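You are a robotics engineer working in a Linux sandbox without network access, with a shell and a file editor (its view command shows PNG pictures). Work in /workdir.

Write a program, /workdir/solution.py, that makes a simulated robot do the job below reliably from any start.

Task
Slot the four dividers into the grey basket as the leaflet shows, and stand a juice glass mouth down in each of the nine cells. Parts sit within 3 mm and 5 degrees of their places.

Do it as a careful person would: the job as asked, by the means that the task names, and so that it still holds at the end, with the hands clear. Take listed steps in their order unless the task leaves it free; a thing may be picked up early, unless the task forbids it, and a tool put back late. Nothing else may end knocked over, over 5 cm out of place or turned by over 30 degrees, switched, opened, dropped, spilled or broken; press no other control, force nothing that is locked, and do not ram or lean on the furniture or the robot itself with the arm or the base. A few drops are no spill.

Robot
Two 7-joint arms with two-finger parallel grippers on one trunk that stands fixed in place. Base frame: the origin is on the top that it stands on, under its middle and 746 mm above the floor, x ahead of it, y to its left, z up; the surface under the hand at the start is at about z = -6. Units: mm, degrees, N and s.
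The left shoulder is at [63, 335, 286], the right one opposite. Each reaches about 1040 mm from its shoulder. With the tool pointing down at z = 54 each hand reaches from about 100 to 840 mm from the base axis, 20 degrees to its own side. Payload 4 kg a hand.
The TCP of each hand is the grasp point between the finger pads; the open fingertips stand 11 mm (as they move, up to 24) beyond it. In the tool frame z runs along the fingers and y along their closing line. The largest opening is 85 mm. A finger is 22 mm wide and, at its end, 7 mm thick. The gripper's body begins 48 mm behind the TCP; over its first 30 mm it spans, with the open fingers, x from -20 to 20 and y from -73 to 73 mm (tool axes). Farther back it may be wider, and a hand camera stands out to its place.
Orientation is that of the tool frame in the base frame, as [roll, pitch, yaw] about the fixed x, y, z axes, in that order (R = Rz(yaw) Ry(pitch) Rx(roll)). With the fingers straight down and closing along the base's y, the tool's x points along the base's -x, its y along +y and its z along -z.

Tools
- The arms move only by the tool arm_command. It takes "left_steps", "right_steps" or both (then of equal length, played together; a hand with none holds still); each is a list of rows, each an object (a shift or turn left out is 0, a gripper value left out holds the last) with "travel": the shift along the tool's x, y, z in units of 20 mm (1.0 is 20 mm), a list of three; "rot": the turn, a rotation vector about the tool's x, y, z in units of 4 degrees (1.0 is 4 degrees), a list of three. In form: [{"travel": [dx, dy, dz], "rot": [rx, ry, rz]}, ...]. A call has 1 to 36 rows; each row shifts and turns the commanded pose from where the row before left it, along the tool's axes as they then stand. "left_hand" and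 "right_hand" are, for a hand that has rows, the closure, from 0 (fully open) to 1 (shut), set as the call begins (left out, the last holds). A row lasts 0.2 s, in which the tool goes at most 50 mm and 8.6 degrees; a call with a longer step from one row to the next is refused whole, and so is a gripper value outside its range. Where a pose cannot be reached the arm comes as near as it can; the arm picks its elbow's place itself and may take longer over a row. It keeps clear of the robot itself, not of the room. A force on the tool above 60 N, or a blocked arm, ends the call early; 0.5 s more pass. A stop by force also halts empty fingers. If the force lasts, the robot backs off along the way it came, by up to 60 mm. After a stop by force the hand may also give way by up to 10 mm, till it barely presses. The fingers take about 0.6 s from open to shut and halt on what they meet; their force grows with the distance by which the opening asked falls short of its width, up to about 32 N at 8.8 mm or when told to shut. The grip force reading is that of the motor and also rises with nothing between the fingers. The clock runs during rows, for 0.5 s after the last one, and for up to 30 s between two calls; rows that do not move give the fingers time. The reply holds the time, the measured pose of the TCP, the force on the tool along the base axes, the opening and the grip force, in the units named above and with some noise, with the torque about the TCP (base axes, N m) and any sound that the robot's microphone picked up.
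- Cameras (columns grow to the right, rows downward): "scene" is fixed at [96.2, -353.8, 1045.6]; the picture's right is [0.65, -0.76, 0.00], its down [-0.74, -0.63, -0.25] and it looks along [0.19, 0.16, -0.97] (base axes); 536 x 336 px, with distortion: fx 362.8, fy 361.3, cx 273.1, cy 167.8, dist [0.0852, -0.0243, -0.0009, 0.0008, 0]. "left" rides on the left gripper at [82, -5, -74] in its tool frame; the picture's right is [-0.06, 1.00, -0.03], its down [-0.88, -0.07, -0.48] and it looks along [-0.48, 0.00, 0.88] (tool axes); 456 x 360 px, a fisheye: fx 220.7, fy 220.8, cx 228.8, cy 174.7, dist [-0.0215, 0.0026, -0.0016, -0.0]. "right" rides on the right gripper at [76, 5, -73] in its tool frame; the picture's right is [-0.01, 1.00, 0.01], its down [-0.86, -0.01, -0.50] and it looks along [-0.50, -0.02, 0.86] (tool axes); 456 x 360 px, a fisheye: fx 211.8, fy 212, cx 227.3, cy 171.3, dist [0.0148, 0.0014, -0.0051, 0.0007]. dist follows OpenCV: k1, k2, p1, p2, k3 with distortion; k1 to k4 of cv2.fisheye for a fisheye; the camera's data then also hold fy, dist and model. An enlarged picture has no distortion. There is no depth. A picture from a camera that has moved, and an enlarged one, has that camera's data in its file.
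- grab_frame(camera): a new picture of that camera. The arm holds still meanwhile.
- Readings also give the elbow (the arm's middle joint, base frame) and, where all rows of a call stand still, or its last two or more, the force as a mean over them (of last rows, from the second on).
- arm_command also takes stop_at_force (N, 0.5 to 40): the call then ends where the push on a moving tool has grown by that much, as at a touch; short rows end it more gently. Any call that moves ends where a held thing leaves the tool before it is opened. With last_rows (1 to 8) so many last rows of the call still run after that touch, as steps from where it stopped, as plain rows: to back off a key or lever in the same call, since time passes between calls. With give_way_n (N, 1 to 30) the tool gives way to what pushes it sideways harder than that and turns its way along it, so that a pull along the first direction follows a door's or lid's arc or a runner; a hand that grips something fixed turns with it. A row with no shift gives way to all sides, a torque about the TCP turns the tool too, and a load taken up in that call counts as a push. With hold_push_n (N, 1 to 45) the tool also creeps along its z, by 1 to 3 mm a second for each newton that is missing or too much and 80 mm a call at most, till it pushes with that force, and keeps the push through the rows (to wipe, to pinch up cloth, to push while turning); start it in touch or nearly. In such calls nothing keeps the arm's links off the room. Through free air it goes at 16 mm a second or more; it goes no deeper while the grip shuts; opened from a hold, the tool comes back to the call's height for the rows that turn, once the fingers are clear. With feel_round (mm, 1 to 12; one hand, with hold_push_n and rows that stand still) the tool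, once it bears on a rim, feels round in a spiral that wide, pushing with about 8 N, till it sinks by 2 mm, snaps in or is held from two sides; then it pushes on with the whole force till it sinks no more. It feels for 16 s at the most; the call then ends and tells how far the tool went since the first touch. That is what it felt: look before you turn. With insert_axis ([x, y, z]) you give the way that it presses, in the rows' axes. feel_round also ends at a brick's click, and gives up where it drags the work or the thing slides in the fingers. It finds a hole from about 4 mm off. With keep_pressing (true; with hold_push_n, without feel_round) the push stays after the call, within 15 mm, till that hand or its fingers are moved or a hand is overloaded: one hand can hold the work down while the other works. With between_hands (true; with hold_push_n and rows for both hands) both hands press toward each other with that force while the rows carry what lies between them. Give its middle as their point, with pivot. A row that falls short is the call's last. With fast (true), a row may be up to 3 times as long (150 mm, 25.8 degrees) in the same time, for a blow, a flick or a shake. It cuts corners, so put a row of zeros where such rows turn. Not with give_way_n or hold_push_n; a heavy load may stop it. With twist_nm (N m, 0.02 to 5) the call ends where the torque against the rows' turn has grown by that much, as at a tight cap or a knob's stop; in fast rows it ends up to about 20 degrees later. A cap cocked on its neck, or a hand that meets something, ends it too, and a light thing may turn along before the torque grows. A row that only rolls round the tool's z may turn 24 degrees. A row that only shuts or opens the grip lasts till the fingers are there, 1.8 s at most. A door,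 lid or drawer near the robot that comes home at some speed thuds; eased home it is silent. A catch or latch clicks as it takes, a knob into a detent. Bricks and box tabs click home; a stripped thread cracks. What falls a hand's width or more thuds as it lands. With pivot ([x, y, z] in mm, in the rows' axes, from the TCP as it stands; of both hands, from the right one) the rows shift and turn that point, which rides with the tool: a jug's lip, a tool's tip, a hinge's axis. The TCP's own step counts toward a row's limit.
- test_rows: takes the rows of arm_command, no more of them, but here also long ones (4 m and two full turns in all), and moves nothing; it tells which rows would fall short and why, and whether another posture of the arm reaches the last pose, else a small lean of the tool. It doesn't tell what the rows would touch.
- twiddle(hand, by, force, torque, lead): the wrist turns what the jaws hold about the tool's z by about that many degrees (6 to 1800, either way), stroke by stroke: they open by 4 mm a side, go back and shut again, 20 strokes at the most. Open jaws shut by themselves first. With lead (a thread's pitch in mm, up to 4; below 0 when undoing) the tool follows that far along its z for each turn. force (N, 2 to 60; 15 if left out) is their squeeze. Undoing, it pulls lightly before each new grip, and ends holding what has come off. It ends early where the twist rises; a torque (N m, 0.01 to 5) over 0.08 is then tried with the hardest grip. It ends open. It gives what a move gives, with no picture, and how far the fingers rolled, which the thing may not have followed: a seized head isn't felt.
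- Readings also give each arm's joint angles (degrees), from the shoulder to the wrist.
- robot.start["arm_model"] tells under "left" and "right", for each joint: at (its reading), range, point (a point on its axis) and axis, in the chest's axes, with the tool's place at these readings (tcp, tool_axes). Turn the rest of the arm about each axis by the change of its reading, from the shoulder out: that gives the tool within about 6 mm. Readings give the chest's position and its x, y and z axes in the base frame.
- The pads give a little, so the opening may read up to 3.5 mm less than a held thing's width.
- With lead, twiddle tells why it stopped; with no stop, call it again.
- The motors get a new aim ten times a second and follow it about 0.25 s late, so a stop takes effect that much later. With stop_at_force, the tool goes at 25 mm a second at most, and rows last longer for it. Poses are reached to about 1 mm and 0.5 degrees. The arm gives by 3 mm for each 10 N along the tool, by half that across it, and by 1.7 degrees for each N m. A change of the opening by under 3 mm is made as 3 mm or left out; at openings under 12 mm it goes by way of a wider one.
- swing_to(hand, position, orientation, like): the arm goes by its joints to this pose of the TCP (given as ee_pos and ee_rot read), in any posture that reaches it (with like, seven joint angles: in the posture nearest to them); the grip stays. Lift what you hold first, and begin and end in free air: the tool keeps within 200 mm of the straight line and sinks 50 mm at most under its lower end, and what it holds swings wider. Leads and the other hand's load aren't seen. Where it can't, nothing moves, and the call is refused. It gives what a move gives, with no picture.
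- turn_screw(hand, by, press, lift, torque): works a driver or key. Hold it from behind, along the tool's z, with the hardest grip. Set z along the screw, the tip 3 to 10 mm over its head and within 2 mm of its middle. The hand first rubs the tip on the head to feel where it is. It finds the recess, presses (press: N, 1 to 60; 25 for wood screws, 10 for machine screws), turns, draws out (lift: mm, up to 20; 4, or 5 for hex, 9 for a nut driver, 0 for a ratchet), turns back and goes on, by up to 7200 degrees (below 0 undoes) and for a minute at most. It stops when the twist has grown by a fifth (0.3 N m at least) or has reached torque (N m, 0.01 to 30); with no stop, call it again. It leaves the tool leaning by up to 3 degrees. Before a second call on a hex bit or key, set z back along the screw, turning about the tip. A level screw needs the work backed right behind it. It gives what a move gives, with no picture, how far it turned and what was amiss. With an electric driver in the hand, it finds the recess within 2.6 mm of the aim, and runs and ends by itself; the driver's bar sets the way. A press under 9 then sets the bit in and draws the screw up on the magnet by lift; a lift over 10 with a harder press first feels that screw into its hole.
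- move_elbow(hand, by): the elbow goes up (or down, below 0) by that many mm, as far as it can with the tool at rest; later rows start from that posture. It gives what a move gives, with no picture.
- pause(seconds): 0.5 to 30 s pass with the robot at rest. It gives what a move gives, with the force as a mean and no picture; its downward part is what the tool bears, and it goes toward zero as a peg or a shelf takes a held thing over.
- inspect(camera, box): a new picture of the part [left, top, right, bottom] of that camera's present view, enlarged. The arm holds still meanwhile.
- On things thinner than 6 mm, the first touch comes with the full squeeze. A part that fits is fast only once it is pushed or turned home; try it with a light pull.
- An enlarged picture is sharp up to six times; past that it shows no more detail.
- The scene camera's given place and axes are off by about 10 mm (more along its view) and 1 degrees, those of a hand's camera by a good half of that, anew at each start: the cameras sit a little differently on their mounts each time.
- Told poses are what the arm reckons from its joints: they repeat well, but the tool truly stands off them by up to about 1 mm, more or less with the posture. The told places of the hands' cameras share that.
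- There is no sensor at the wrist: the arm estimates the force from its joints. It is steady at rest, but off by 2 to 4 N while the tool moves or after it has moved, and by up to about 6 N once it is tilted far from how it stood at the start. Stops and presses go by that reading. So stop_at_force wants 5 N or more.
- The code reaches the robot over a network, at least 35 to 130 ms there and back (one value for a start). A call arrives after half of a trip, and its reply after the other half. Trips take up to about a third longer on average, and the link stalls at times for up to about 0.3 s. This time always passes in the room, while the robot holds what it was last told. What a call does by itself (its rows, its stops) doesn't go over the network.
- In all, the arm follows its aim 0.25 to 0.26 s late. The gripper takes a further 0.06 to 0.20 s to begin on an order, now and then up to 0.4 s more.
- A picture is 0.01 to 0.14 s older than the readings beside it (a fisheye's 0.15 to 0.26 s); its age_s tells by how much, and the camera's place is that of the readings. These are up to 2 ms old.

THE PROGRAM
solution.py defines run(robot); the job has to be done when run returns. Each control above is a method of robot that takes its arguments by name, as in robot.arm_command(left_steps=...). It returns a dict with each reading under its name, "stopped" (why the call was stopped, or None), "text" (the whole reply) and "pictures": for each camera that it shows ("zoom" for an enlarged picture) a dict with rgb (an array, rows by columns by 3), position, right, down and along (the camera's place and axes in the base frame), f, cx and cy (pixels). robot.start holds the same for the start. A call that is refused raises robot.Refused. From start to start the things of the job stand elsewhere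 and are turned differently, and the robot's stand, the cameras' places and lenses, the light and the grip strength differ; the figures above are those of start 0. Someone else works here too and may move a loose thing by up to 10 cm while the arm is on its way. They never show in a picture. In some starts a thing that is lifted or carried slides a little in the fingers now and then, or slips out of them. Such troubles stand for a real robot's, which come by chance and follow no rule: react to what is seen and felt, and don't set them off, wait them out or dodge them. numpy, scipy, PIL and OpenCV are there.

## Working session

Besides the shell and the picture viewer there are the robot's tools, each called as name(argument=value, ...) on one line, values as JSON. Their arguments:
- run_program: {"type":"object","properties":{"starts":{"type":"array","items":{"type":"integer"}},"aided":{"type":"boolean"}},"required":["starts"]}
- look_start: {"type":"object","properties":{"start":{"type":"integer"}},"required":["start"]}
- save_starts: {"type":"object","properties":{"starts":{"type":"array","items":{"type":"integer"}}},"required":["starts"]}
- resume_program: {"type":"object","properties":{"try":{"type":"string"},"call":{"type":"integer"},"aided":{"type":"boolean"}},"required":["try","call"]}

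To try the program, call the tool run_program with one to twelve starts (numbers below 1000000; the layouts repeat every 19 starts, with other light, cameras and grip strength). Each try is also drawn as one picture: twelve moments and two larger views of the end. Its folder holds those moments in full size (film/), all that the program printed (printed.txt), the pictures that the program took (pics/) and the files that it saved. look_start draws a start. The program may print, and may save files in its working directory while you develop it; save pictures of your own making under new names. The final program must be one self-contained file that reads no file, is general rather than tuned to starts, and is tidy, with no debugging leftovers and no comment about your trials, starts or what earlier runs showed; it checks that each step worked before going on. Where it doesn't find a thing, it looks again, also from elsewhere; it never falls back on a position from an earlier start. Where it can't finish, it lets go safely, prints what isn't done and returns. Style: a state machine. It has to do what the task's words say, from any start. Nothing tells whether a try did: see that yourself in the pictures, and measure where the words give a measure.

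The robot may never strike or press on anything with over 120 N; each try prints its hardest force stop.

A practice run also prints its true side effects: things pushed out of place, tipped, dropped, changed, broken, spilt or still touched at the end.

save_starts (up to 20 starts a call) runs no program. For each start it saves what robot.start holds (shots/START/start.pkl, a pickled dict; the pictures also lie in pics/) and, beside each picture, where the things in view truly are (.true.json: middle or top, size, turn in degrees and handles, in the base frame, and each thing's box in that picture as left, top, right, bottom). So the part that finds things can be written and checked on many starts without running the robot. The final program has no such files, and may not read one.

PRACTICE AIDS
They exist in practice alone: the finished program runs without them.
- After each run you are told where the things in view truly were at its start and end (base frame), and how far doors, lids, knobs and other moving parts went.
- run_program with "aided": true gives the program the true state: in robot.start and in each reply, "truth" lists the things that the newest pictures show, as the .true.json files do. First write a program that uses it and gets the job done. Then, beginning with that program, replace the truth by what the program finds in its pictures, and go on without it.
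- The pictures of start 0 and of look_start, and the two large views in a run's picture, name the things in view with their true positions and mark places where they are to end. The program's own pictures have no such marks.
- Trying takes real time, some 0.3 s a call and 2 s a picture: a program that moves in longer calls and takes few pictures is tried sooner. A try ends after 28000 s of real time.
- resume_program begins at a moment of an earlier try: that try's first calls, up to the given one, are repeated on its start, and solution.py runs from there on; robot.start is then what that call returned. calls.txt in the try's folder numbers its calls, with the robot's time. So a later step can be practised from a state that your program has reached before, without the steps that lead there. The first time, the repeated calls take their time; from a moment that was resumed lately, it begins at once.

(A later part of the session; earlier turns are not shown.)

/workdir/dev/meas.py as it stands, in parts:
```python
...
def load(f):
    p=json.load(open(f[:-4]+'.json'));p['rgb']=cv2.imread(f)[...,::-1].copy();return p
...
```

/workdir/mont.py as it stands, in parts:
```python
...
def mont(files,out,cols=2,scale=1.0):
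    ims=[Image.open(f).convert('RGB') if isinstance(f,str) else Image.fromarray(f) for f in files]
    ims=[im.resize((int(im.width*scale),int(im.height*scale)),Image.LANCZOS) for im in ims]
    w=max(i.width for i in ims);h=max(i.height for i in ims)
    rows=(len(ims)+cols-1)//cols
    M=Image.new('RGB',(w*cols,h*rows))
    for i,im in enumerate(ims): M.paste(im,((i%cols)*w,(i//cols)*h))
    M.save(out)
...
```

run_program(starts=[81,82,83,84,85,86,87,88,89,90,91,92], aided=false)

```text
start 81: the program ran to its end; ended at 1192 s after 614 calls; force stops 0; side effects: none; picture: runs/031_start81/film.png
truly, at the start (base frame, mm): glass basket middle [264.0, -64.0, 26.0], turned -97.0 degrees; long divider middle [228.0, 252.0, 27.0], turned -70.0 degrees; long divider middle [295.0, 255.0, 27.0], turned 87.0 degrees; cross divider middle [367.0, 251.0, 27.0], turned 87.0 degrees; cross divider middle [440.0, 247.0, 27.0], turned 87.0 degrees; juice glass middle [405.0, -269.0, 44.0], turned 121.0 degrees; juice glass middle [394.0, -344.0, 44.0], turned 144.0 degrees; juice glass middle [362.0, -407.0, 44.0], turned 65.0 degrees; juice glass middle [315.0, -232.0, 44.0], turned -9.0 degrees; juice glass middle [291.0, -299.0, 44.0], turned 38.0 degrees; juice glass middle [263.0, -390.0, 44.0], turned 140.0 degrees; juice glass middle [231.0, -224.0, 44.0], turned 92.0 degrees; juice glass middle [181.0, -298.0, 44.0], turned -176.0 degrees; juice glass middle [171.0, -390.0, 44.0], turned 39.0 degrees; glass basket leaflet middle [629.0, -117.0, 124.0], turned -104.0 degrees; draining tray middle [286.0, -326.0, 4.0], turned -100.0 degrees
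truly, at the end (base frame, mm): 
confirm: the juice glass is not where it was
Done: all dividers and glasses are in their places.

start 82: the program ran to its end; ended at 1257 s after 675 calls; force stops 0; side effects: none; picture: runs/031_start82/film.png
truly, at the start (base frame, mm): glass basket middle [341.0, -65.0, 18.0], turned -105.0 degrees; long divider middle [382.0, 189.0, 19.0], turned -101.0 degrees; long divider middle [463.0, 187.0, 19.0], turned 91.0 degrees; cross divider middle [316.0, 192.0, 19.0], turned -92.0 degrees; cross divider middle [250.0, 195.0, 19.0], turned 88.0 degrees; juice glass middle [434.0, -277.0, 35.0], turned -33.0 degrees; juice glass middle [455.0, -334.0, 35.0], turned -138.0 degrees; juice glass middle [467.0, -443.0, 35.0], turned -36.0 degrees; juice glass middle [336.0, -267.0, 35.0], turned 7.0 degrees; juice glass middle [363.0, -342.0, 35.0], turned -115.0 degrees; juice glass middle [386.0, -424.0, 35.0], turned -15.0 degrees; juice glass middle [256.0, -283.0, 35.0], turned -113.0 degrees; juice glass middle [274.0, -380.0, 35.0], turned 148.0 degrees; juice glass middle [287.0, -470.0, 35.0], turned -48.0 degrees; draining tray middle [371.0, -357.0, -1.0], turned -82.0 degrees; divider tray middle [349.0, 191.0, 2.0], turned -92.0 degrees
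truly, at the end (base frame, mm): 
confirm: the juice glass is not where it was
approach: no arm finds a way to the juice glass
search: the right arm finds no safe way to [ 736. -226.  218.]
approach: no arm finds a way to the juice glass
search: the right arm finds no safe way to [ 733. -209.  218.]
Done: all dividers and glasses are in their places.

start 83: the program ran to its end; ended at 1599 s after 765 calls; force stops 0; side effects: none; picture: runs/031_start83/film.png
truly, at the start (base frame, mm): glass basket middle [312.0, -30.0, 22.0], turned -61.0 degrees; long divider middle [216.0, 223.0, 23.0], turned 104.0 degrees; long divider middle [285.0, 240.0, 23.0], turned 104.0 degrees; cross divider middle [368.0, 262.0, 23.0], turned 126.0 degrees; cross divider middle [422.0, 274.0, 23.0], turned 104.0 degrees; juice glass middle [428.0, -220.0, 39.0], turned -5.0 degrees; juice glass middle [443.0, -300.0, 39.0], turned 73.0 degrees; juice glass middle [443.0, -383.0, 39.0], turned 34.0 degrees; juice glass middle [314.0, -257.0, 39.0], turned -23.0 degrees; juice glass middle [314.0, -340.0, 39.0], turned 7.0 degrees; juice glass middle [337.0, -418.0, 39.0], turned 133.0 degrees; juice glass middle [237.0, -265.0, 39.0], turned -179.0 degrees; juice glass middle [223.0, -327.0, 39.0], turned 81.0 degrees; juice glass middle [227.0, -417.0, 39.0], turned 39.0 degrees; glass basket leaflet middle [624.0, -1.0, 128.0], turned -86.0 degrees; draining tray middle [334.0, -321.0, 1.0], turned -84.0 degrees
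truly, at the end (base frame, mm): glass basket middle [312.0, -30.0, 22.0], turned -61.0 degrees; long divider middle [283.0, -45.0, 25.0], turned 119.0 degrees; long divider middle [340.0, -14.0, 25.0], turned 119.0 degrees; cross divider middle [296.0, -2.0, 25.0], turned 29.0 degrees; cross divider middle [327.0, -58.0, 25.0], turned 29.0 degrees; juice glass middle [367.0, 1.0, 41.0], turned 23.0 degrees; juice glass middle [399.0, -55.0, 41.0], turned 125.0 degrees; juice glass middle [783.0, -400.0, 18.0], turned -13.0 degrees; juice glass middle [342.0, -86.0, 41.0], turned 51.0 degrees; juice glass middle [312.0, -30.0, 41.0], turned 148.0 degrees; juice glass middle [337.0, 57.0, 41.0], turned -155.0 degrees; juice glass middle [280.0, 27.0, 41.0], turned -84.0 degrees; juice glass middle [256.0, -61.0, 41.0], turned 113.0 degrees; juice glass middle [286.0, -116.0, 41.0], turned 95.0 degrees; divider tray middle [319.0, 249.0, 5.0], turned -76.0 degrees; draining tray middle [334.0, -321.0, 1.0], turned -84.0 degrees
carry: stopped in row 5 (left hand): the held thing left the tool; the commanded pose is now the measured one
Not done: near left glass

start 84: the program ran to its end; ended at 1170 s after 593 calls; force stops 0; side effects: none; picture: runs/031_start84/film.png
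truly, at the start (base frame, mm): glass basket middle [328.0, -62.0, 24.0], turned -97.0 degrees; long divider middle [230.0, 305.0, 25.0], turned 73.0 degrees; long divider middle [294.0, 281.0, 25.0], turned 77.0 degrees; cross divider middle [370.0, 262.0, 25.0], turned 73.0 degrees; cross divider middle [452.0, 232.0, 25.0], turned 72.0 degrees; juice glass middle [376.0, -261.0, 42.0], turned -177.0 degrees; juice glass middle [388.0, -340.0, 42.0], turned -124.0 degrees; juice glass middle [381.0, -413.0, 42.0], turned 160.0 degrees; juice glass middle [295.0, -261.0, 42.0], turned 10.0 degrees; juice glass middle [280.0, -351.0, 42.0], turned -136.0 degrees; juice glass middle [271.0, -417.0, 42.0], turned -5.0 degrees; juice glass middle [217.0, -260.0, 42.0], turned -64.0 degrees; juice glass middle [181.0, -329.0, 42.0], turned 138.0 degrees; juice glass middle [198.0, -436.0, 42.0], turned 138.0 degrees; glass basket leaflet middle [611.0, -47.0, 119.0], turned -97.0 degrees; divider tray middle [335.0, 273.0, 6.0], turned -107.0 degrees
truly, at the end (base frame, mm): 
Done: all dividers and glasses are in their places.

start 85: the program ran to its end; ended at 1015 s after 568 calls; force stops 0; side effects: none; picture: runs/031_start85/film.png
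truly, at the start (base frame, mm): glass basket middle [324.0, -47.0, 25.0], turned -96.0 degrees; long divider middle [177.0, 232.0, 26.0], turned 90.0 degrees; long divider middle [265.0, 210.0, 26.0], turned 91.0 degrees; cross divider middle [322.0, 232.0, 26.0], turned 90.0 degrees; cross divider middle [406.0, 241.0, 26.0], turned 89.0 degrees; juice glass middle [390.0, -242.0, 42.0], turned 106.0 degrees; juice glass middle [396.0, -319.0, 42.0], turned 142.0 degrees; juice glass middle [365.0, -400.0, 42.0], turned -24.0 degrees; juice glass middle [278.0, -236.0, 42.0], turned -41.0 degrees; juice glass middle [294.0, -299.0, 42.0], turned -130.0 degrees; juice glass middle [281.0, -407.0, 42.0], turned 38.0 degrees; juice glass middle [213.0, -238.0, 42.0], turned -7.0 degrees; juice glass middle [177.0, -310.0, 42.0], turned 95.0 degrees; juice glass middle [190.0, -421.0, 42.0], turned 77.0 degrees; glass basket leaflet middle [610.0, -79.0, 119.0], turned -92.0 degrees; draining tray middle [291.0, -322.0, 3.0], turned -89.0 degrees
truly, at the end (base frame, mm): 
Done: all dividers and glasses are in their places.

start 86: the program ran to its end; ended at 1329 s after 707 calls; force stops 0; side effects: none; picture: runs/031_start86/film.png
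truly, at the start (base frame, mm): glass basket middle [249.0, -20.0, 26.0], turned -84.0 degrees; long divider middle [187.0, 286.0, 27.0], turned 94.0 degrees; long divider middle [407.0, 294.0, 27.0], turned 92.0 degrees; cross divider middle [338.0, 291.0, 27.0], turned 92.0 degrees; cross divider middle [278.0, 287.0, 27.0], turned -66.0 degrees; juice glass middle [388.0, -195.0, 42.0], turned -144.0 degrees; juice glass middle [383.0, -277.0, 42.0], turned 13.0 degrees; juice glass middle [414.0, -349.0, 42.0], turned 180.0 degrees; juice glass middle [292.0, -197.0, 42.0], turned -35.0 degrees; juice glass middle [319.0, -284.0, 42.0], turned 168.0 degrees; juice glass middle [334.0, -361.0, 42.0], turned 103.0 degrees; juice glass middle [199.0, -214.0, 42.0], turned 84.0 degrees; juice glass middle [237.0, -283.0, 42.0], turned -26.0 degrees; juice glass middle [251.0, -357.0, 42.0], turned -54.0 degrees; glass basket leaflet middle [601.0, 36.0, 128.0], turned -86.0 degrees; draining tray middle [306.0, -277.0, 5.0], turned -80.0 degrees
truly, at the end (base frame, mm): 
grasp: the juice glass is not under the fingers
insert: the near right glass does not go in
Done: all dividers and glasses are in their places.

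start 87: the program ran to its end; ended at 1155 s after 648 calls; force stops 0; side effects: none; picture: runs/031_start87/film.png
truly, at the start (base frame, mm): glass basket middle [362.0, -3.0, 25.0], turned -85.0 degrees; long divider middle [410.0, 274.0, 26.0], turned -90.0 degrees; long divider middle [349.0, 280.0, 26.0], turned 61.0 degrees; cross divider middle [253.0, 279.0, 26.0], turned -101.0 degrees; cross divider middle [478.0, 273.0, 26.0], turned 90.0 degrees; juice glass middle [407.0, -264.0, 42.0], turned 67.0 degrees; juice glass middle [393.0, -334.0, 42.0], turned 21.0 degrees; juice glass middle [417.0, -432.0, 42.0], turned -62.0 degrees; juice glass middle [344.0, -250.0, 42.0], turned -18.0 degrees; juice glass middle [331.0, -319.0, 42.0], turned 61.0 degrees; juice glass middle [331.0, -427.0, 42.0], turned 15.0 degrees; juice glass middle [244.0, -245.0, 42.0], turned 134.0 degrees; juice glass middle [251.0, -345.0, 42.0], turned -38.0 degrees; juice glass middle [218.0, -418.0, 42.0], turned -109.0 degrees; glass basket leaflet middle [688.0, -66.0, 129.0], turned -87.0 degrees; draining tray middle [325.0, -335.0, 5.0], turned -91.0 degrees
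truly, at the end (base frame, mm): 
insert: the right cross divider does not go in
Done: all dividers and glasses are in their places.

start 88: the program ran to its end; ended at 1125 s after 632 calls; force stops 0; side effects: none; picture: runs/031_start88/film.png
truly, at the start (base frame, mm): glass basket middle [352.0, -19.0, 21.0], turned -83.0 degrees; long divider middle [301.0, 257.0, 22.0], turned 117.0 degrees; long divider middle [474.0, 347.0, 22.0], turned 117.0 degrees; cross divider middle [358.0, 287.0, 22.0], turned 117.0 degrees; cross divider middle [416.0, 317.0, 22.0], turned 117.0 degrees; juice glass middle [502.0, -195.0, 37.0], turned -49.0 degrees; juice glass middle [507.0, -288.0, 37.0], turned 59.0 degrees; juice glass middle [524.0, -365.0, 37.0], turned -175.0 degrees; juice glass middle [396.0, -236.0, 37.0], turned -115.0 degrees; juice glass middle [430.0, -298.0, 37.0], turned 177.0 degrees; juice glass middle [442.0, -383.0, 37.0], turned 102.0 degrees; juice glass middle [309.0, -236.0, 37.0], turned -138.0 degrees; juice glass middle [321.0, -299.0, 37.0], turned 68.0 degrees; juice glass middle [345.0, -381.0, 37.0], turned -1.0 degrees; draining tray middle [410.0, -304.0, 2.0], turned -85.0 degrees; divider tray middle [387.0, 302.0, 5.0], turned -63.0 degrees
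truly, at the end (base frame, mm): 
grasp: the juice glass is not under the fingers
Done: all dividers and glasses are in their places.

start 89: the program ran to its end; ended at 1186 s after 700 calls; force stops 0; side effects: none; picture: runs/031_start89/film.png
truly, at the start (base frame, mm): glass basket middle [356.0, -49.0, 27.0], turned -104.0 degrees; long divider middle [257.0, -332.0, 28.0], turned 78.0 degrees; long divider middle [317.0, -335.0, 28.0], turned 106.0 degrees; cross divider middle [377.0, -372.0, 28.0], turned 76.0 degrees; cross divider middle [454.0, -395.0, 28.0], turned 68.0 degrees; juice glass middle [484.0, 378.0, 44.0], turned 29.0 degrees; juice glass middle [483.0, 289.0, 44.0], turned -87.0 degrees; juice glass middle [477.0, 185.0, 44.0], turned -106.0 degrees; juice glass middle [353.0, 380.0, 44.0], turned 6.0 degrees; juice glass middle [386.0, 292.0, 44.0], turned 15.0 degrees; juice glass middle [376.0, 173.0, 44.0], turned -19.0 degrees; juice glass middle [282.0, 384.0, 44.0], turned 6.0 degrees; juice glass middle [261.0, 290.0, 44.0], turned 109.0 degrees; juice glass middle [307.0, 173.0, 44.0], turned -111.0 degrees; draining tray middle [378.0, 282.0, 6.0], turned -88.0 degrees; glass basket leaflet middle [688.0, -72.0, 124.0], turned -102.0 degrees
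truly, at the end (base frame, mm): 
confirm: the juice glass is not where it was
Done: all dividers and glasses are in their places.

start 90: the program ran to its end; ended at 1118 s after 648 calls; force stops 0; side effects: none; picture: runs/031_start90/film.png
truly, at the start (base frame, mm): glass basket middle [340.0, 4.0, 25.0], turned -95.0 degrees; long divider middle [257.0, -274.0, 26.0], turned 85.0 degrees; long divider middle [331.0, -281.0, 26.0], turned -95.0 degrees; cross divider middle [398.0, -306.0, 26.0], turned -121.0 degrees; cross divider middle [479.0, -295.0, 26.0], turned 85.0 degrees; juice glass middle [534.0, 356.0, 43.0], turned -86.0 degrees; juice glass middle [510.0, 266.0, 43.0], turned 145.0 degrees; juice glass middle [478.0, 192.0, 43.0], turned 2.0 degrees; juice glass middle [421.0, 383.0, 43.0], turned 31.0 degrees; juice glass middle [412.0, 301.0, 43.0], turned 11.0 degrees; juice glass middle [395.0, 221.0, 43.0], turned -24.0 degrees; juice glass middle [362.0, 424.0, 43.0], turned -46.0 degrees; juice glass middle [342.0, 324.0, 43.0], turned 32.0 degrees; juice glass middle [303.0, 255.0, 43.0], turned -18.0 degrees; draining tray middle [412.0, 301.0, 3.0], turned -110.0 degrees; glass basket leaflet middle [695.0, -81.0, 123.0], turned -94.0 degrees
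truly, at the end (base frame, mm): 
Done: all dividers and glasses are in their places.

start 91: the program ran to its end; ended at 1250 s after 701 calls; force stops 0; side effects: none; picture: runs/031_start91/film.png
truly, at the start (base frame, mm): glass basket middle [337.0, 40.0, 27.0], turned -90.0 degrees; long divider middle [503.0, 339.0, 28.0], turned -87.0 degrees; long divider middle [354.0, 330.0, 28.0], turned 93.0 degrees; cross divider middle [429.0, 335.0, 28.0], turned 93.0 degrees; cross divider middle [279.0, 326.0, 28.0], turned -87.0 degrees; juice glass middle [442.0, -208.0, 45.0], turned 148.0 degrees; juice glass middle [468.0, -310.0, 45.0], turned -18.0 degrees; juice glass middle [427.0, -377.0, 45.0], turned -138.0 degrees; juice glass middle [370.0, -184.0, 45.0], turned -159.0 degrees; juice glass middle [332.0, -278.0, 45.0], turned -13.0 degrees; juice glass middle [336.0, -373.0, 45.0], turned -73.0 degrees; juice glass middle [298.0, -182.0, 45.0], turned 84.0 degrees; juice glass middle [224.0, -259.0, 45.0], turned 25.0 degrees; juice glass middle [214.0, -354.0, 45.0], turned 133.0 degrees; draining tray middle [347.0, -283.0, 4.0], turned -104.0 degrees; glass basket leaflet middle [685.0, 76.0, 122.0], turned -92.0 degrees
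truly, at the end (base frame, mm): 
carry: the juice glass slides in the fingers
Done: all dividers and glasses are in their places.

start 92: the program ran to its end; ended at 1244 s after 672 calls; force stops 0; side effects: none; picture: runs/031_start92/film.png
truly, at the start (base frame, mm): glass basket middle [346.0, -44.0, 22.0], turned -85.0 degrees; long divider middle [455.0, -331.0, 23.0], turned -90.0 degrees; long divider middle [387.0, -330.0, 23.0], turned -90.0 degrees; cross divider middle [348.0, -325.0, 23.0], turned 83.0 degrees; cross divider middle [251.0, -330.0, 23.0], turned -90.0 degrees; juice glass middle [248.0, 170.0, 38.0], turned 53.0 degrees; juice glass middle [259.0, 265.0, 38.0], turned 97.0 degrees; juice glass middle [237.0, 343.0, 38.0], turned 157.0 degrees; juice glass middle [330.0, 161.0, 38.0], turned 97.0 degrees; juice glass middle [348.0, 240.0, 38.0], turned 83.0 degrees; juice glass middle [348.0, 311.0, 38.0], turned -165.0 degrees; juice glass middle [425.0, 178.0, 38.0], turned 171.0 degrees; juice glass middle [427.0, 267.0, 38.0], turned 155.0 degrees; juice glass middle [434.0, 343.0, 38.0], turned 23.0 degrees; glass basket leaflet middle [667.0, -29.0, 130.0], turned -84.0 degrees; draining tray middle [336.0, 255.0, 1.0], turned 85.0 degrees
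truly, at the end (base frame, mm): 
confirm: the juice glass is not where it was
Done: all dividers and glasses are in their places.
```

```bash
cd /workdir && cp solution.py /tmp/solution_031.py && rm -rf /tmp/parts_031 && cp -r parts /tmp/parts_031 && python3 dev/meas.py '031*' | sort
```

```text
031_start81 OK   fit 0.65 moved 0.3 | 0.3/z+1/0.0° 0.2/z+2/0.0° 0.4/z+1/0.0° 0.3/z-1/0.1° 0.4 0.4 0.2 0.5 0.1 0.6 0.8 0.3 0.5
031_start82 OK   fit 0.90 moved 1.0 | 0.2/z+1/0.0° 0.2/z+1/0.0° 0.5/z+1/0.1° 0.9/z+2/0.0° 1.3 0.5 0.9 0.8 0.8 1.1 0.4 0.2 0.6
031_start84 OK   fit 0.92 moved 0.8 | 0.1/z+1/0.0° 0.4/z+1/0.0° 0.3/z-1/0.2° 1.0/z-1/0.2° 0.4 0.2 0.4 0.8 0.8 0.2 1.0 0.9 0.8
031_start85 OK   fit 0.68 moved 0.7 | 0.4/z+1/0.0° 0.2/z+2/0.1° 0.6/z-2/0.2° 0.9/z-2/0.1° 0.6 0.6 0.7 1.5 0.4 0.5 0.2 0.8 0.0
031_start86 OK   fit 0.87 moved 1.7 | 0.6/z+1/0.2° 0.0/z+1/0.0° 0.8/z+2/0.3° 0.5/z+2/0.1° 0.8 0.3 0.4 1.1 0.9 0.8 0.3 0.6 1.0
031_start87 OK   fit 0.91 moved 1.5 | 0.2/z+1/0.0° 0.2/z+1/0.1° 0.9/z+2/0.2° 0.4/z+1/0.1° 0.2 0.7 1.3 0.8 0.6 0.8 0.5 1.2 0.4
031_start88 OK   fit 0.92 moved 0.5 | 0.2/z+1/0.1° 0.2/z+1/0.1° 0.3/z+2/0.2° 0.5/z-0/0.0° 0.2 0.6 1.5 0.3 0.2 0.5 0.6 0.5 0.7
031_start89 OK   fit 0.65 moved 0.6 | 0.3/z+1/0.0° 0.1/z+1/0.2° 0.5/z+3/0.0° 0.4/z+2/0.2° 0.8 0.7 1.0 0.4 0.4 0.5 0.5 0.5 1.3
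031_start90 OK   fit 0.87 moved 0.9 | 0.2/z+1/0.2° 0.3/z+1/0.1° 0.4/z-1/0.0° 1.2/z-1/0.1° 0.7 0.1 0.6 0.4 0.8 0.3 0.3 1.3 1.1
031_start91 OK   fit 0.75 moved 0.5 | 0.4/z+2/0.0° 0.5/z+1/0.0° 0.6/z-2/0.0° 0.3/z+2/0.3° 0.6 1.8 1.1 0.8 1.1 0.6 0.6 0.5 0.3
031_start92 OK   fit 0.69 moved 0.7 | 0.1/z+1/0.0° 0.4/z+1/0.1° 0.6/z+2/0.1° 0.9/z+2/0.0° 0.5 0.6 0.8 0.5 0.2 0.4 0.8 0.6 1.3multiprocessing.pool.RemoteTraceback: 
"""
Traceback (most recent call last):
  File "/workdir/dev/meas.py", line 21, in one
    views=[shot(z)[1] for z in Z[-2:]];B=level([0,0,0]);fits=[b.fit]
           ~~~~^^^
  File "/workdir/dev/meas.py", line 17, in shot
    for g in (f,z): p=load(g);v=V(C[f.split('_')[-1][:-4]],p);v.rgb=p['rgb'];o.append(v)
                                  ~^^^^^^^^^^^^^^^^^^^^^^^
KeyError: 'zoom'
"""

The above exception was the direct cause of the following exception:

Traceback (most recent call last):
  File "/workdir/dev/meas.py", line 34, in <module>
    from multiprocessing import Pool;mont(Pool(2).map(one,[d for p in sys.argv[1:] for d in sorted(glob.glob('runs/'+p))],1),'/tmp/ends.png',4)
                                          ~~~~~~~~~~~^^^^^^^^^^^^^^^^^^^^^^^^^^^^^^^^^^^^^^^^^^^^^^^^^^^^^^^^^^^^^^^^^^^^^^^
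KeyError: 'zoom'
```

View /tmp/ends.png

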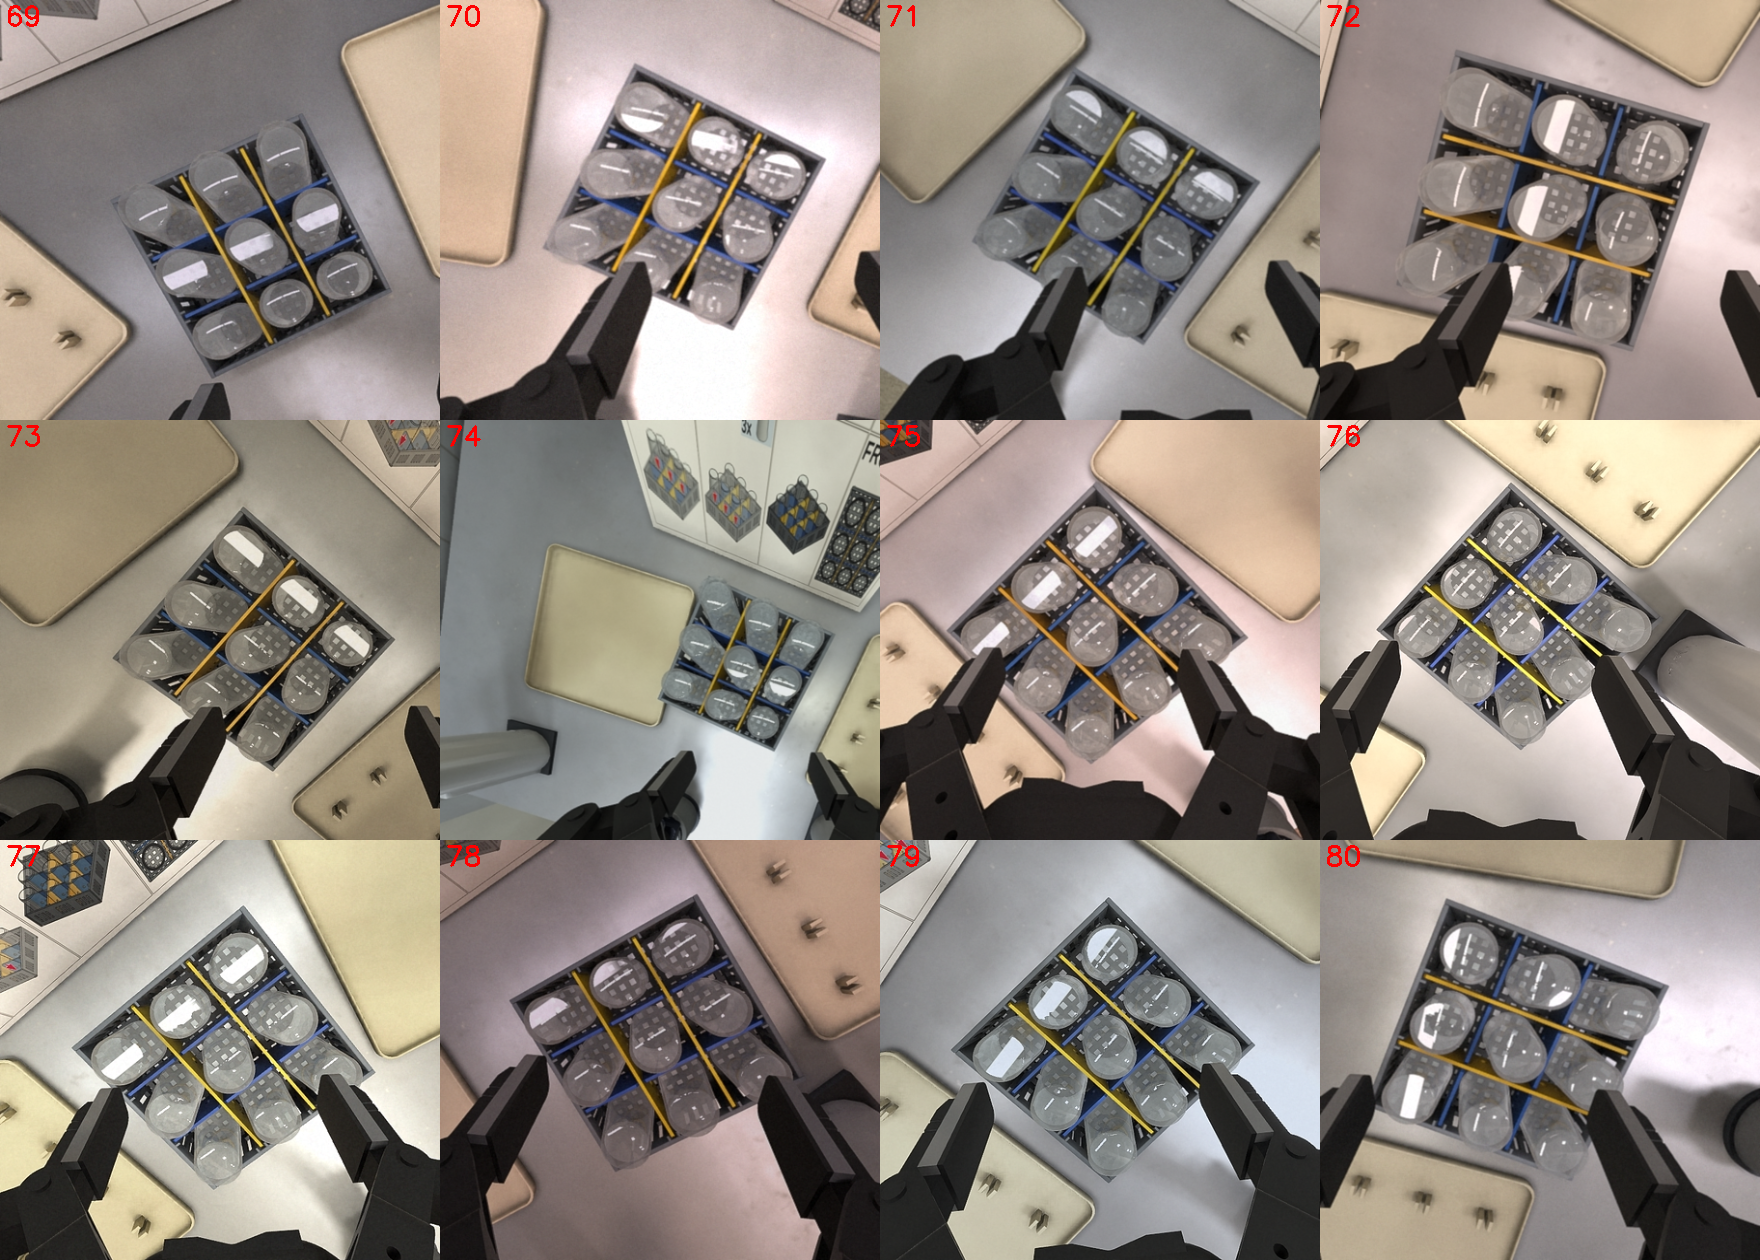

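View /workdir/runs/031_start83/film.png

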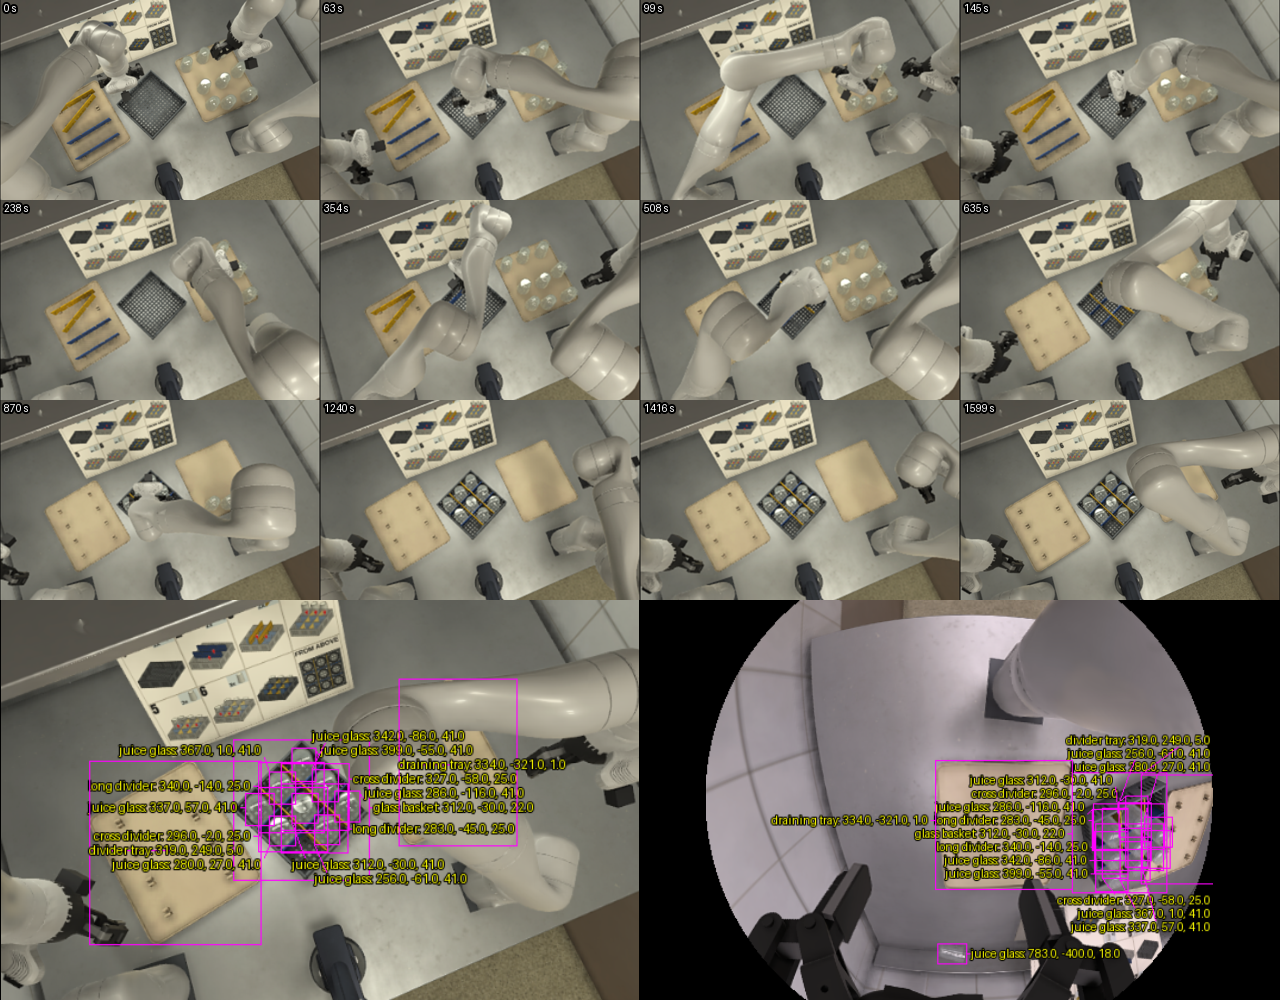

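```bash
cd /workdir && cat > dev/seq.py <<'EOF'
import sys,glob,os,json,numpy as np
def shots(d):
    A=sorted(glob.glob(d+'/pics/*.png'),key=lambda f:int(os.path.basename(f).split('_')[0]))[3:];S=[]
    for f in A:
        if 'zoom' in f: S[-1].append(f)
        else: S.append([f])
    return S
if __name__=='__main__':
    for d in sys.argv[1:]:
        print(d,*['%s+%d%s'%(os.path.basename(s[0])[:5],len(s)-1,str([int(v) for v in json.load(open(s[0][:-4]+'.json'))['position']]).replace(' ','')) for s in shots(d)[12:]])
EOF
python3 dev/seq.py runs/031_start82 runs/031_start86 runs/031_start87; python3 - <<'EOF'
import sys;sys.path+=['.','dev']
from seq import *;from mont import mont;import cv2
o=[]
for d in sorted(glob.glob('runs/031*')):
    im=cv2.resize(cv2.imread(shots(d)[-1][-1] if '83' not in d else d+'/film/10_1416s.png')[...,::-1],(330,315));cv2.putText(im,d[-2:],(5,25),0,.9,(255,0,0),2);o.append(im)
mont(o,'/tmp/ends31.png',4)
EOF
```

```text
runs/031_start82 111_r+4[337,-297,314] 118_r+4[403,-409,314] 128_l+4[379,228,315] 135_l+4[266,167,315] 147_l+2[468,226,231] 152_l+0[468,225,180] 162_l+2[385,-37,225] 174_l+3[386,-39,233] 184_l+2[391,208,257] 189_l+0[392,208,185] 197_l+2[324,-40,228] 209_l+3[324,-40,258] 215_l+1[331,-4,290] 219_l+1[363,-133,290] 226_l+2[324,251,201] 231_l+0[325,251,166] 239_l+2[388,-115,213] 253_l+3[388,-116,200] 263_l+2[258,254,201] 268_l+0[259,254,167] 276_l+2[404,-58,213] 290_l+3[404,-59,201] 297_l+1[382,-25,289] 302_l+1[289,-116,291] 313_r+1[436,-474,239] 318_r+0[433,-472,208] 326_r+2[355,-171,251] 335_r+2[352,-171,242] 344_r+1[451,-378,240] 348_r+0[450,-378,207] 356_r+2[368,-114,251] 365_r+2[368,-114,241] 374_r+1[400,-307,239] 378_r+0[399,-305,208] 386_r+2[399,-65,251] 395_r+2[399,-66,241] 404_r+1[339,-468,228] 408_r+0[335,-467,195] 416_r+2[374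,-166,238] 425_r+2[375,-165,228] 435_r+1[315,-387,227] 439_r+0[312,-386,194] 448_r+2[370,-124,238] 457_r+2[371,-124,228] 466_r+1[357,-330,225] 470_r+0[356,-329,194] 478_r+2[411,21,238] 487_r+2[413,22,228] 497_r+1[363,-505,209] 501_r+0[362,-504,177] 510_r+2[341,-69,219] 519_r+2[341,-68,211] 528_r+1[233,-396,239] 536_r+4[228,-337,316] 544_r+4[320,-429,316] 554_r+1[242,-308,249] 558_r+0[244,-305,215] 566_r+2[293,-72,258] 575_r+2[293,-72,248] 581_r+4[336,-297,315] 588_r+4[403,-409,315] 598_l+4[318,258,317] 605_l+4[350,131,317] 612_l+4[446,274,316] 619_l+4[356,182,316] 627_l+4[180,278,317] 634_l+4[272,185,317] 645_r+4[459,-350,315] 653_r+4[334,-384,315] 666_l+1[270,-402,204] 670_l+0[271,-405,171] 688_l+1[407,-330,240] 692_l+0[407,-331,207] 700_l+2[334,22,253] 710_l+2[335,21,241] 716_l+1[309,-15,290] 720_l+1[373,-128,290]
runs/031_start86 112_r+4[246,-228,319] 119_r+4[347,-310,319] 129_l+4[339,350,322] 136_l+4[255,249,323] 147_l+2[402,354,210] 152_l+0[401,354,178] 162_l+2[288,-77,225] 174_l+3[288,-77,212] 190_l+2[183,262,241] 195_l+0[185,261,189] 203_l+2[216,-47,236] 215_l+3[216,-47,243] 222_l+1[209,29,297] 226_l+1[287,-76,297] 234_l+2[333,329,241] 239_l+0[333,329,188] 249_l+2[289,-45,236] 263_l+3[288,-44,242] 272_l+2[250,341,210] 277_l+0[250,341,177] 286_l+2[306,19,224] 300_l+3[306,18,210] 307_l+1[272,40,297] 313_l+1[218,-78,298] 320_l+1[441,-376,249] 324_l+0[443,-374,216] 332_l+2[356,-71,263] 341_l+2[356,-70,250] 350_l+1[421,-179,248] 354_l+0[422,-177,216] 362_l+2[319,25,264] 371_l+2[318,24,258] 380_l+1[420,-276,249] 384_l+0[422,-274,217] 393_r+4[318,-249,319] 400_r+4[436,-303,319] 410_r+1[302,-387,247] 414_r+0[303,-386,213] 423_r+2[320,12,260] 432_r+2[319,10,247] 441_r+1[314,-324,247] 445_r+0[315,-323,213] 453_r+2[281,-111,260] 462_r+2[282,-111,247] 470_r+1[286,-256,233] 474_r+0[287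,-258,202] 483_r+2[292,-62,249] 492_r+2[291,-62,236] 501_r+1[229,-362,253] 505_r+0[230,-362,219] 515_r+2[255,24,267] 524_r+2[255,24,253] 536_r+1[198,-296,246] 540_r+0[199,-294,213] 575_r+2[151,-91,262] 595_r+4[287,-241,320] 602_r+4[183,-316,319] 612_r+1[201,18,295] 616_r+1[301,-62,295] 622_r+1[207,-322,246] 626_r+0[209,-322,213] 634_r+2[156,-105,261] 643_r+2[156,-105,248] 650_r+1[167,-240,246] 654_r+0[169,-239,214] 663_r+2[159,-55,262] 672_r+2[159,-55,248] 680_r+4[338,-220,320] 687_r+4[255,-317,320] 698_r+1[404,-30,145] 702_r+0[403,-32,118] 719_r+1[287,-344,234] 723_r+0[287,-342,201] 734_r+2[219,79,249] 743_r+2[219,77,240] 748_r+1[211,27,295] 752_r+1[283,-77,295]
runs/031_start87 147_r+4[256,-271,321] 154_r+4[356,-355,320] 165_l+4[422,325,325] 173_l+4[336,226,325] 184_l+2[405,315,243] 189_l+0[406,316,191] 198_l+2[384,42,237] 210_l+3[385,41,245] 221_l+2[376,339,210] 226_l+0[377,339,177] 234_l+2[322,59,223] 246_l+3[322,58,212] 253_l+1[321,53,298] 257_l+1[395,-54,299] 267_l+2[474,278,290] 272_l+0[473,278,199] 282_l+2[371,-28,244] 301_l+4[501,326,325] 308_l+4[444,209,324] 317_l+1[306,29,299] 321_l+1[423,-26,299] 327_l+2[474,285,290] 332_l+0[473,284,199] 342_l+2[371,-29,244] 356_l+3[370,-29,292] 364_l+2[253,306,268] 369_l+0[253,304,194] 377_l+2[385,33,241] 391_l+3[386,33,289] 397_l+1[419,38,299] 401_l+1[313,-36,299] 408_l+1[431,-451,257] 412_l+0[430,-452,225] 420_l+2[453,-53,271] 429_l+2[453,-53,258] 439_l+1[432,-258,256] 443_l+0[430,-259,224] 458_l+2[427,25,269] 468_l+2[428,24,256] 478_l+1[418,-337,256] 482_l+0[417,-338,225] 491_l+2[423,86,270] 501_l+2[423,86,258] 512_r+1[350,-276,252] 516_r+0[349,-275,221] 525_r+2[395,-69,267] 534_r+2[394,-67,255] 542_r+1[336,-345,253] 546_r+0[336,-345,221] 554_r+2[386,-17,267] 564_r+2[386,-16,254] 572_r+1[291,-448,246] 576_r+0[291,-448,214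] 585_r+2[397,32,261] 595_r+2[396,32,249] 603_r+1[210,-366,247] 607_r+0[210,-366,215] 616_r+2[353,-79,260] 625_r+2[352,-78,248] 634_r+1[223,-308,232] 638_r+0[223,-308,201] 646_r+2[356,-48,248] 655_r+2[357,-48,235] 664_r+1[171,-421,246] 668_r+0[171,-422,215] 678_r+2[336,26,260] 687_r+2[335,26,248] 693_r+1[320,38,296] 697_r+1[419,-45,296]
```

View /tmp/ends31.png

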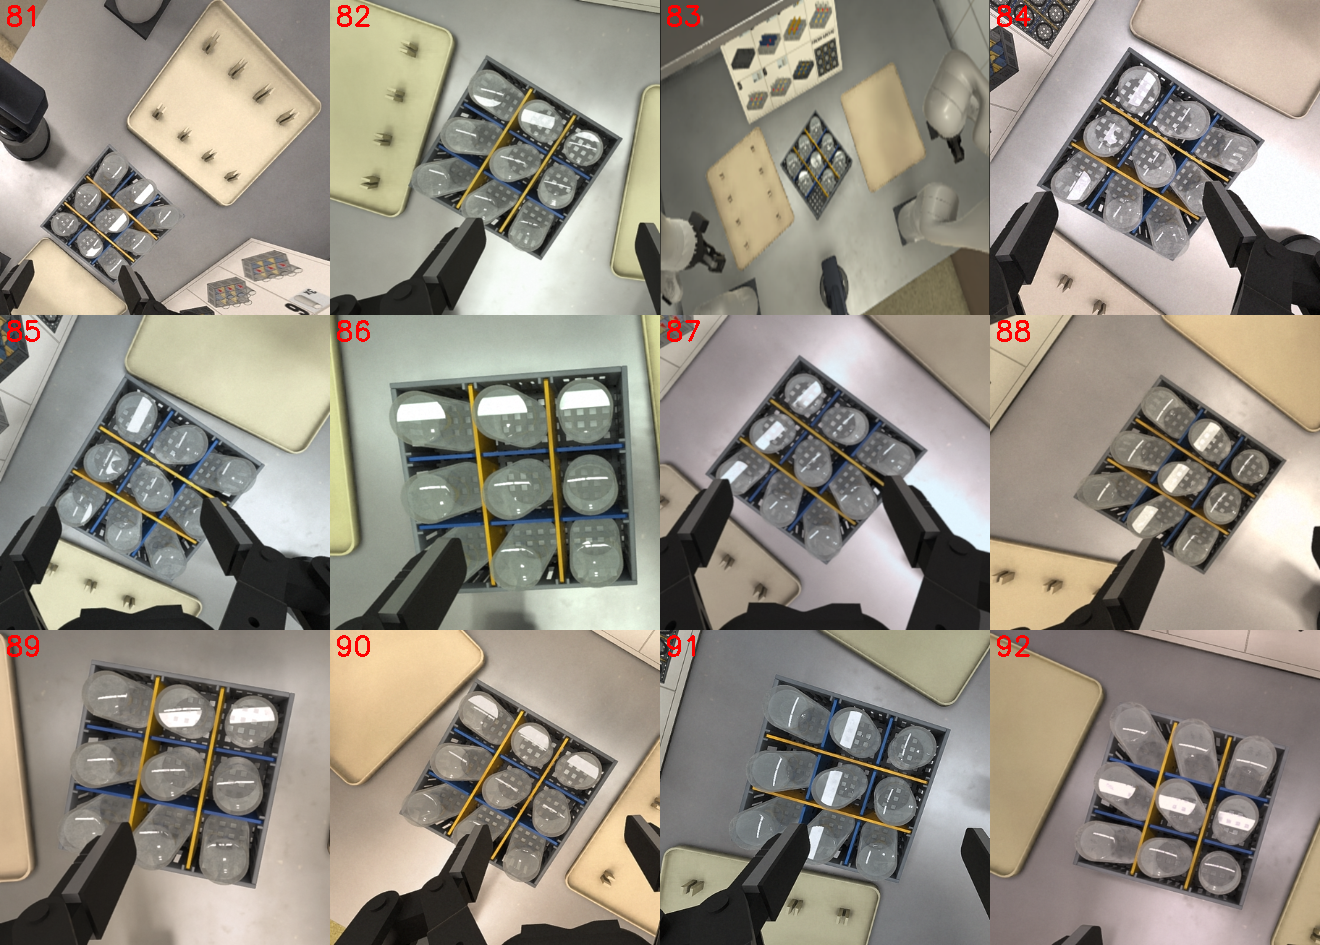

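```bash
cd /workdir && python3 - <<'EOF'
import sys;sys.path+=['.','dev']
from seq import *;from mont import mont;import cv2
def m(d,ns,out):
    o=[]
    for n in ns:
        f=glob.glob(f'runs/{d}/pics/{n}_*.png')[0];im=cv2.imread(f)[...,::-1].copy();cv2.putText(im,str(n),(5,25),0,.9,(255,0,0),2);o.append(im)
    mont(o,out,3,1.15)
m('031_start82',[497,501,510,519,528,536],'/tmp/a.png')
m('031_start86',[371,380,384,393,400,680],'/tmp/b.png')
EOF
```

```text
(no output)
```

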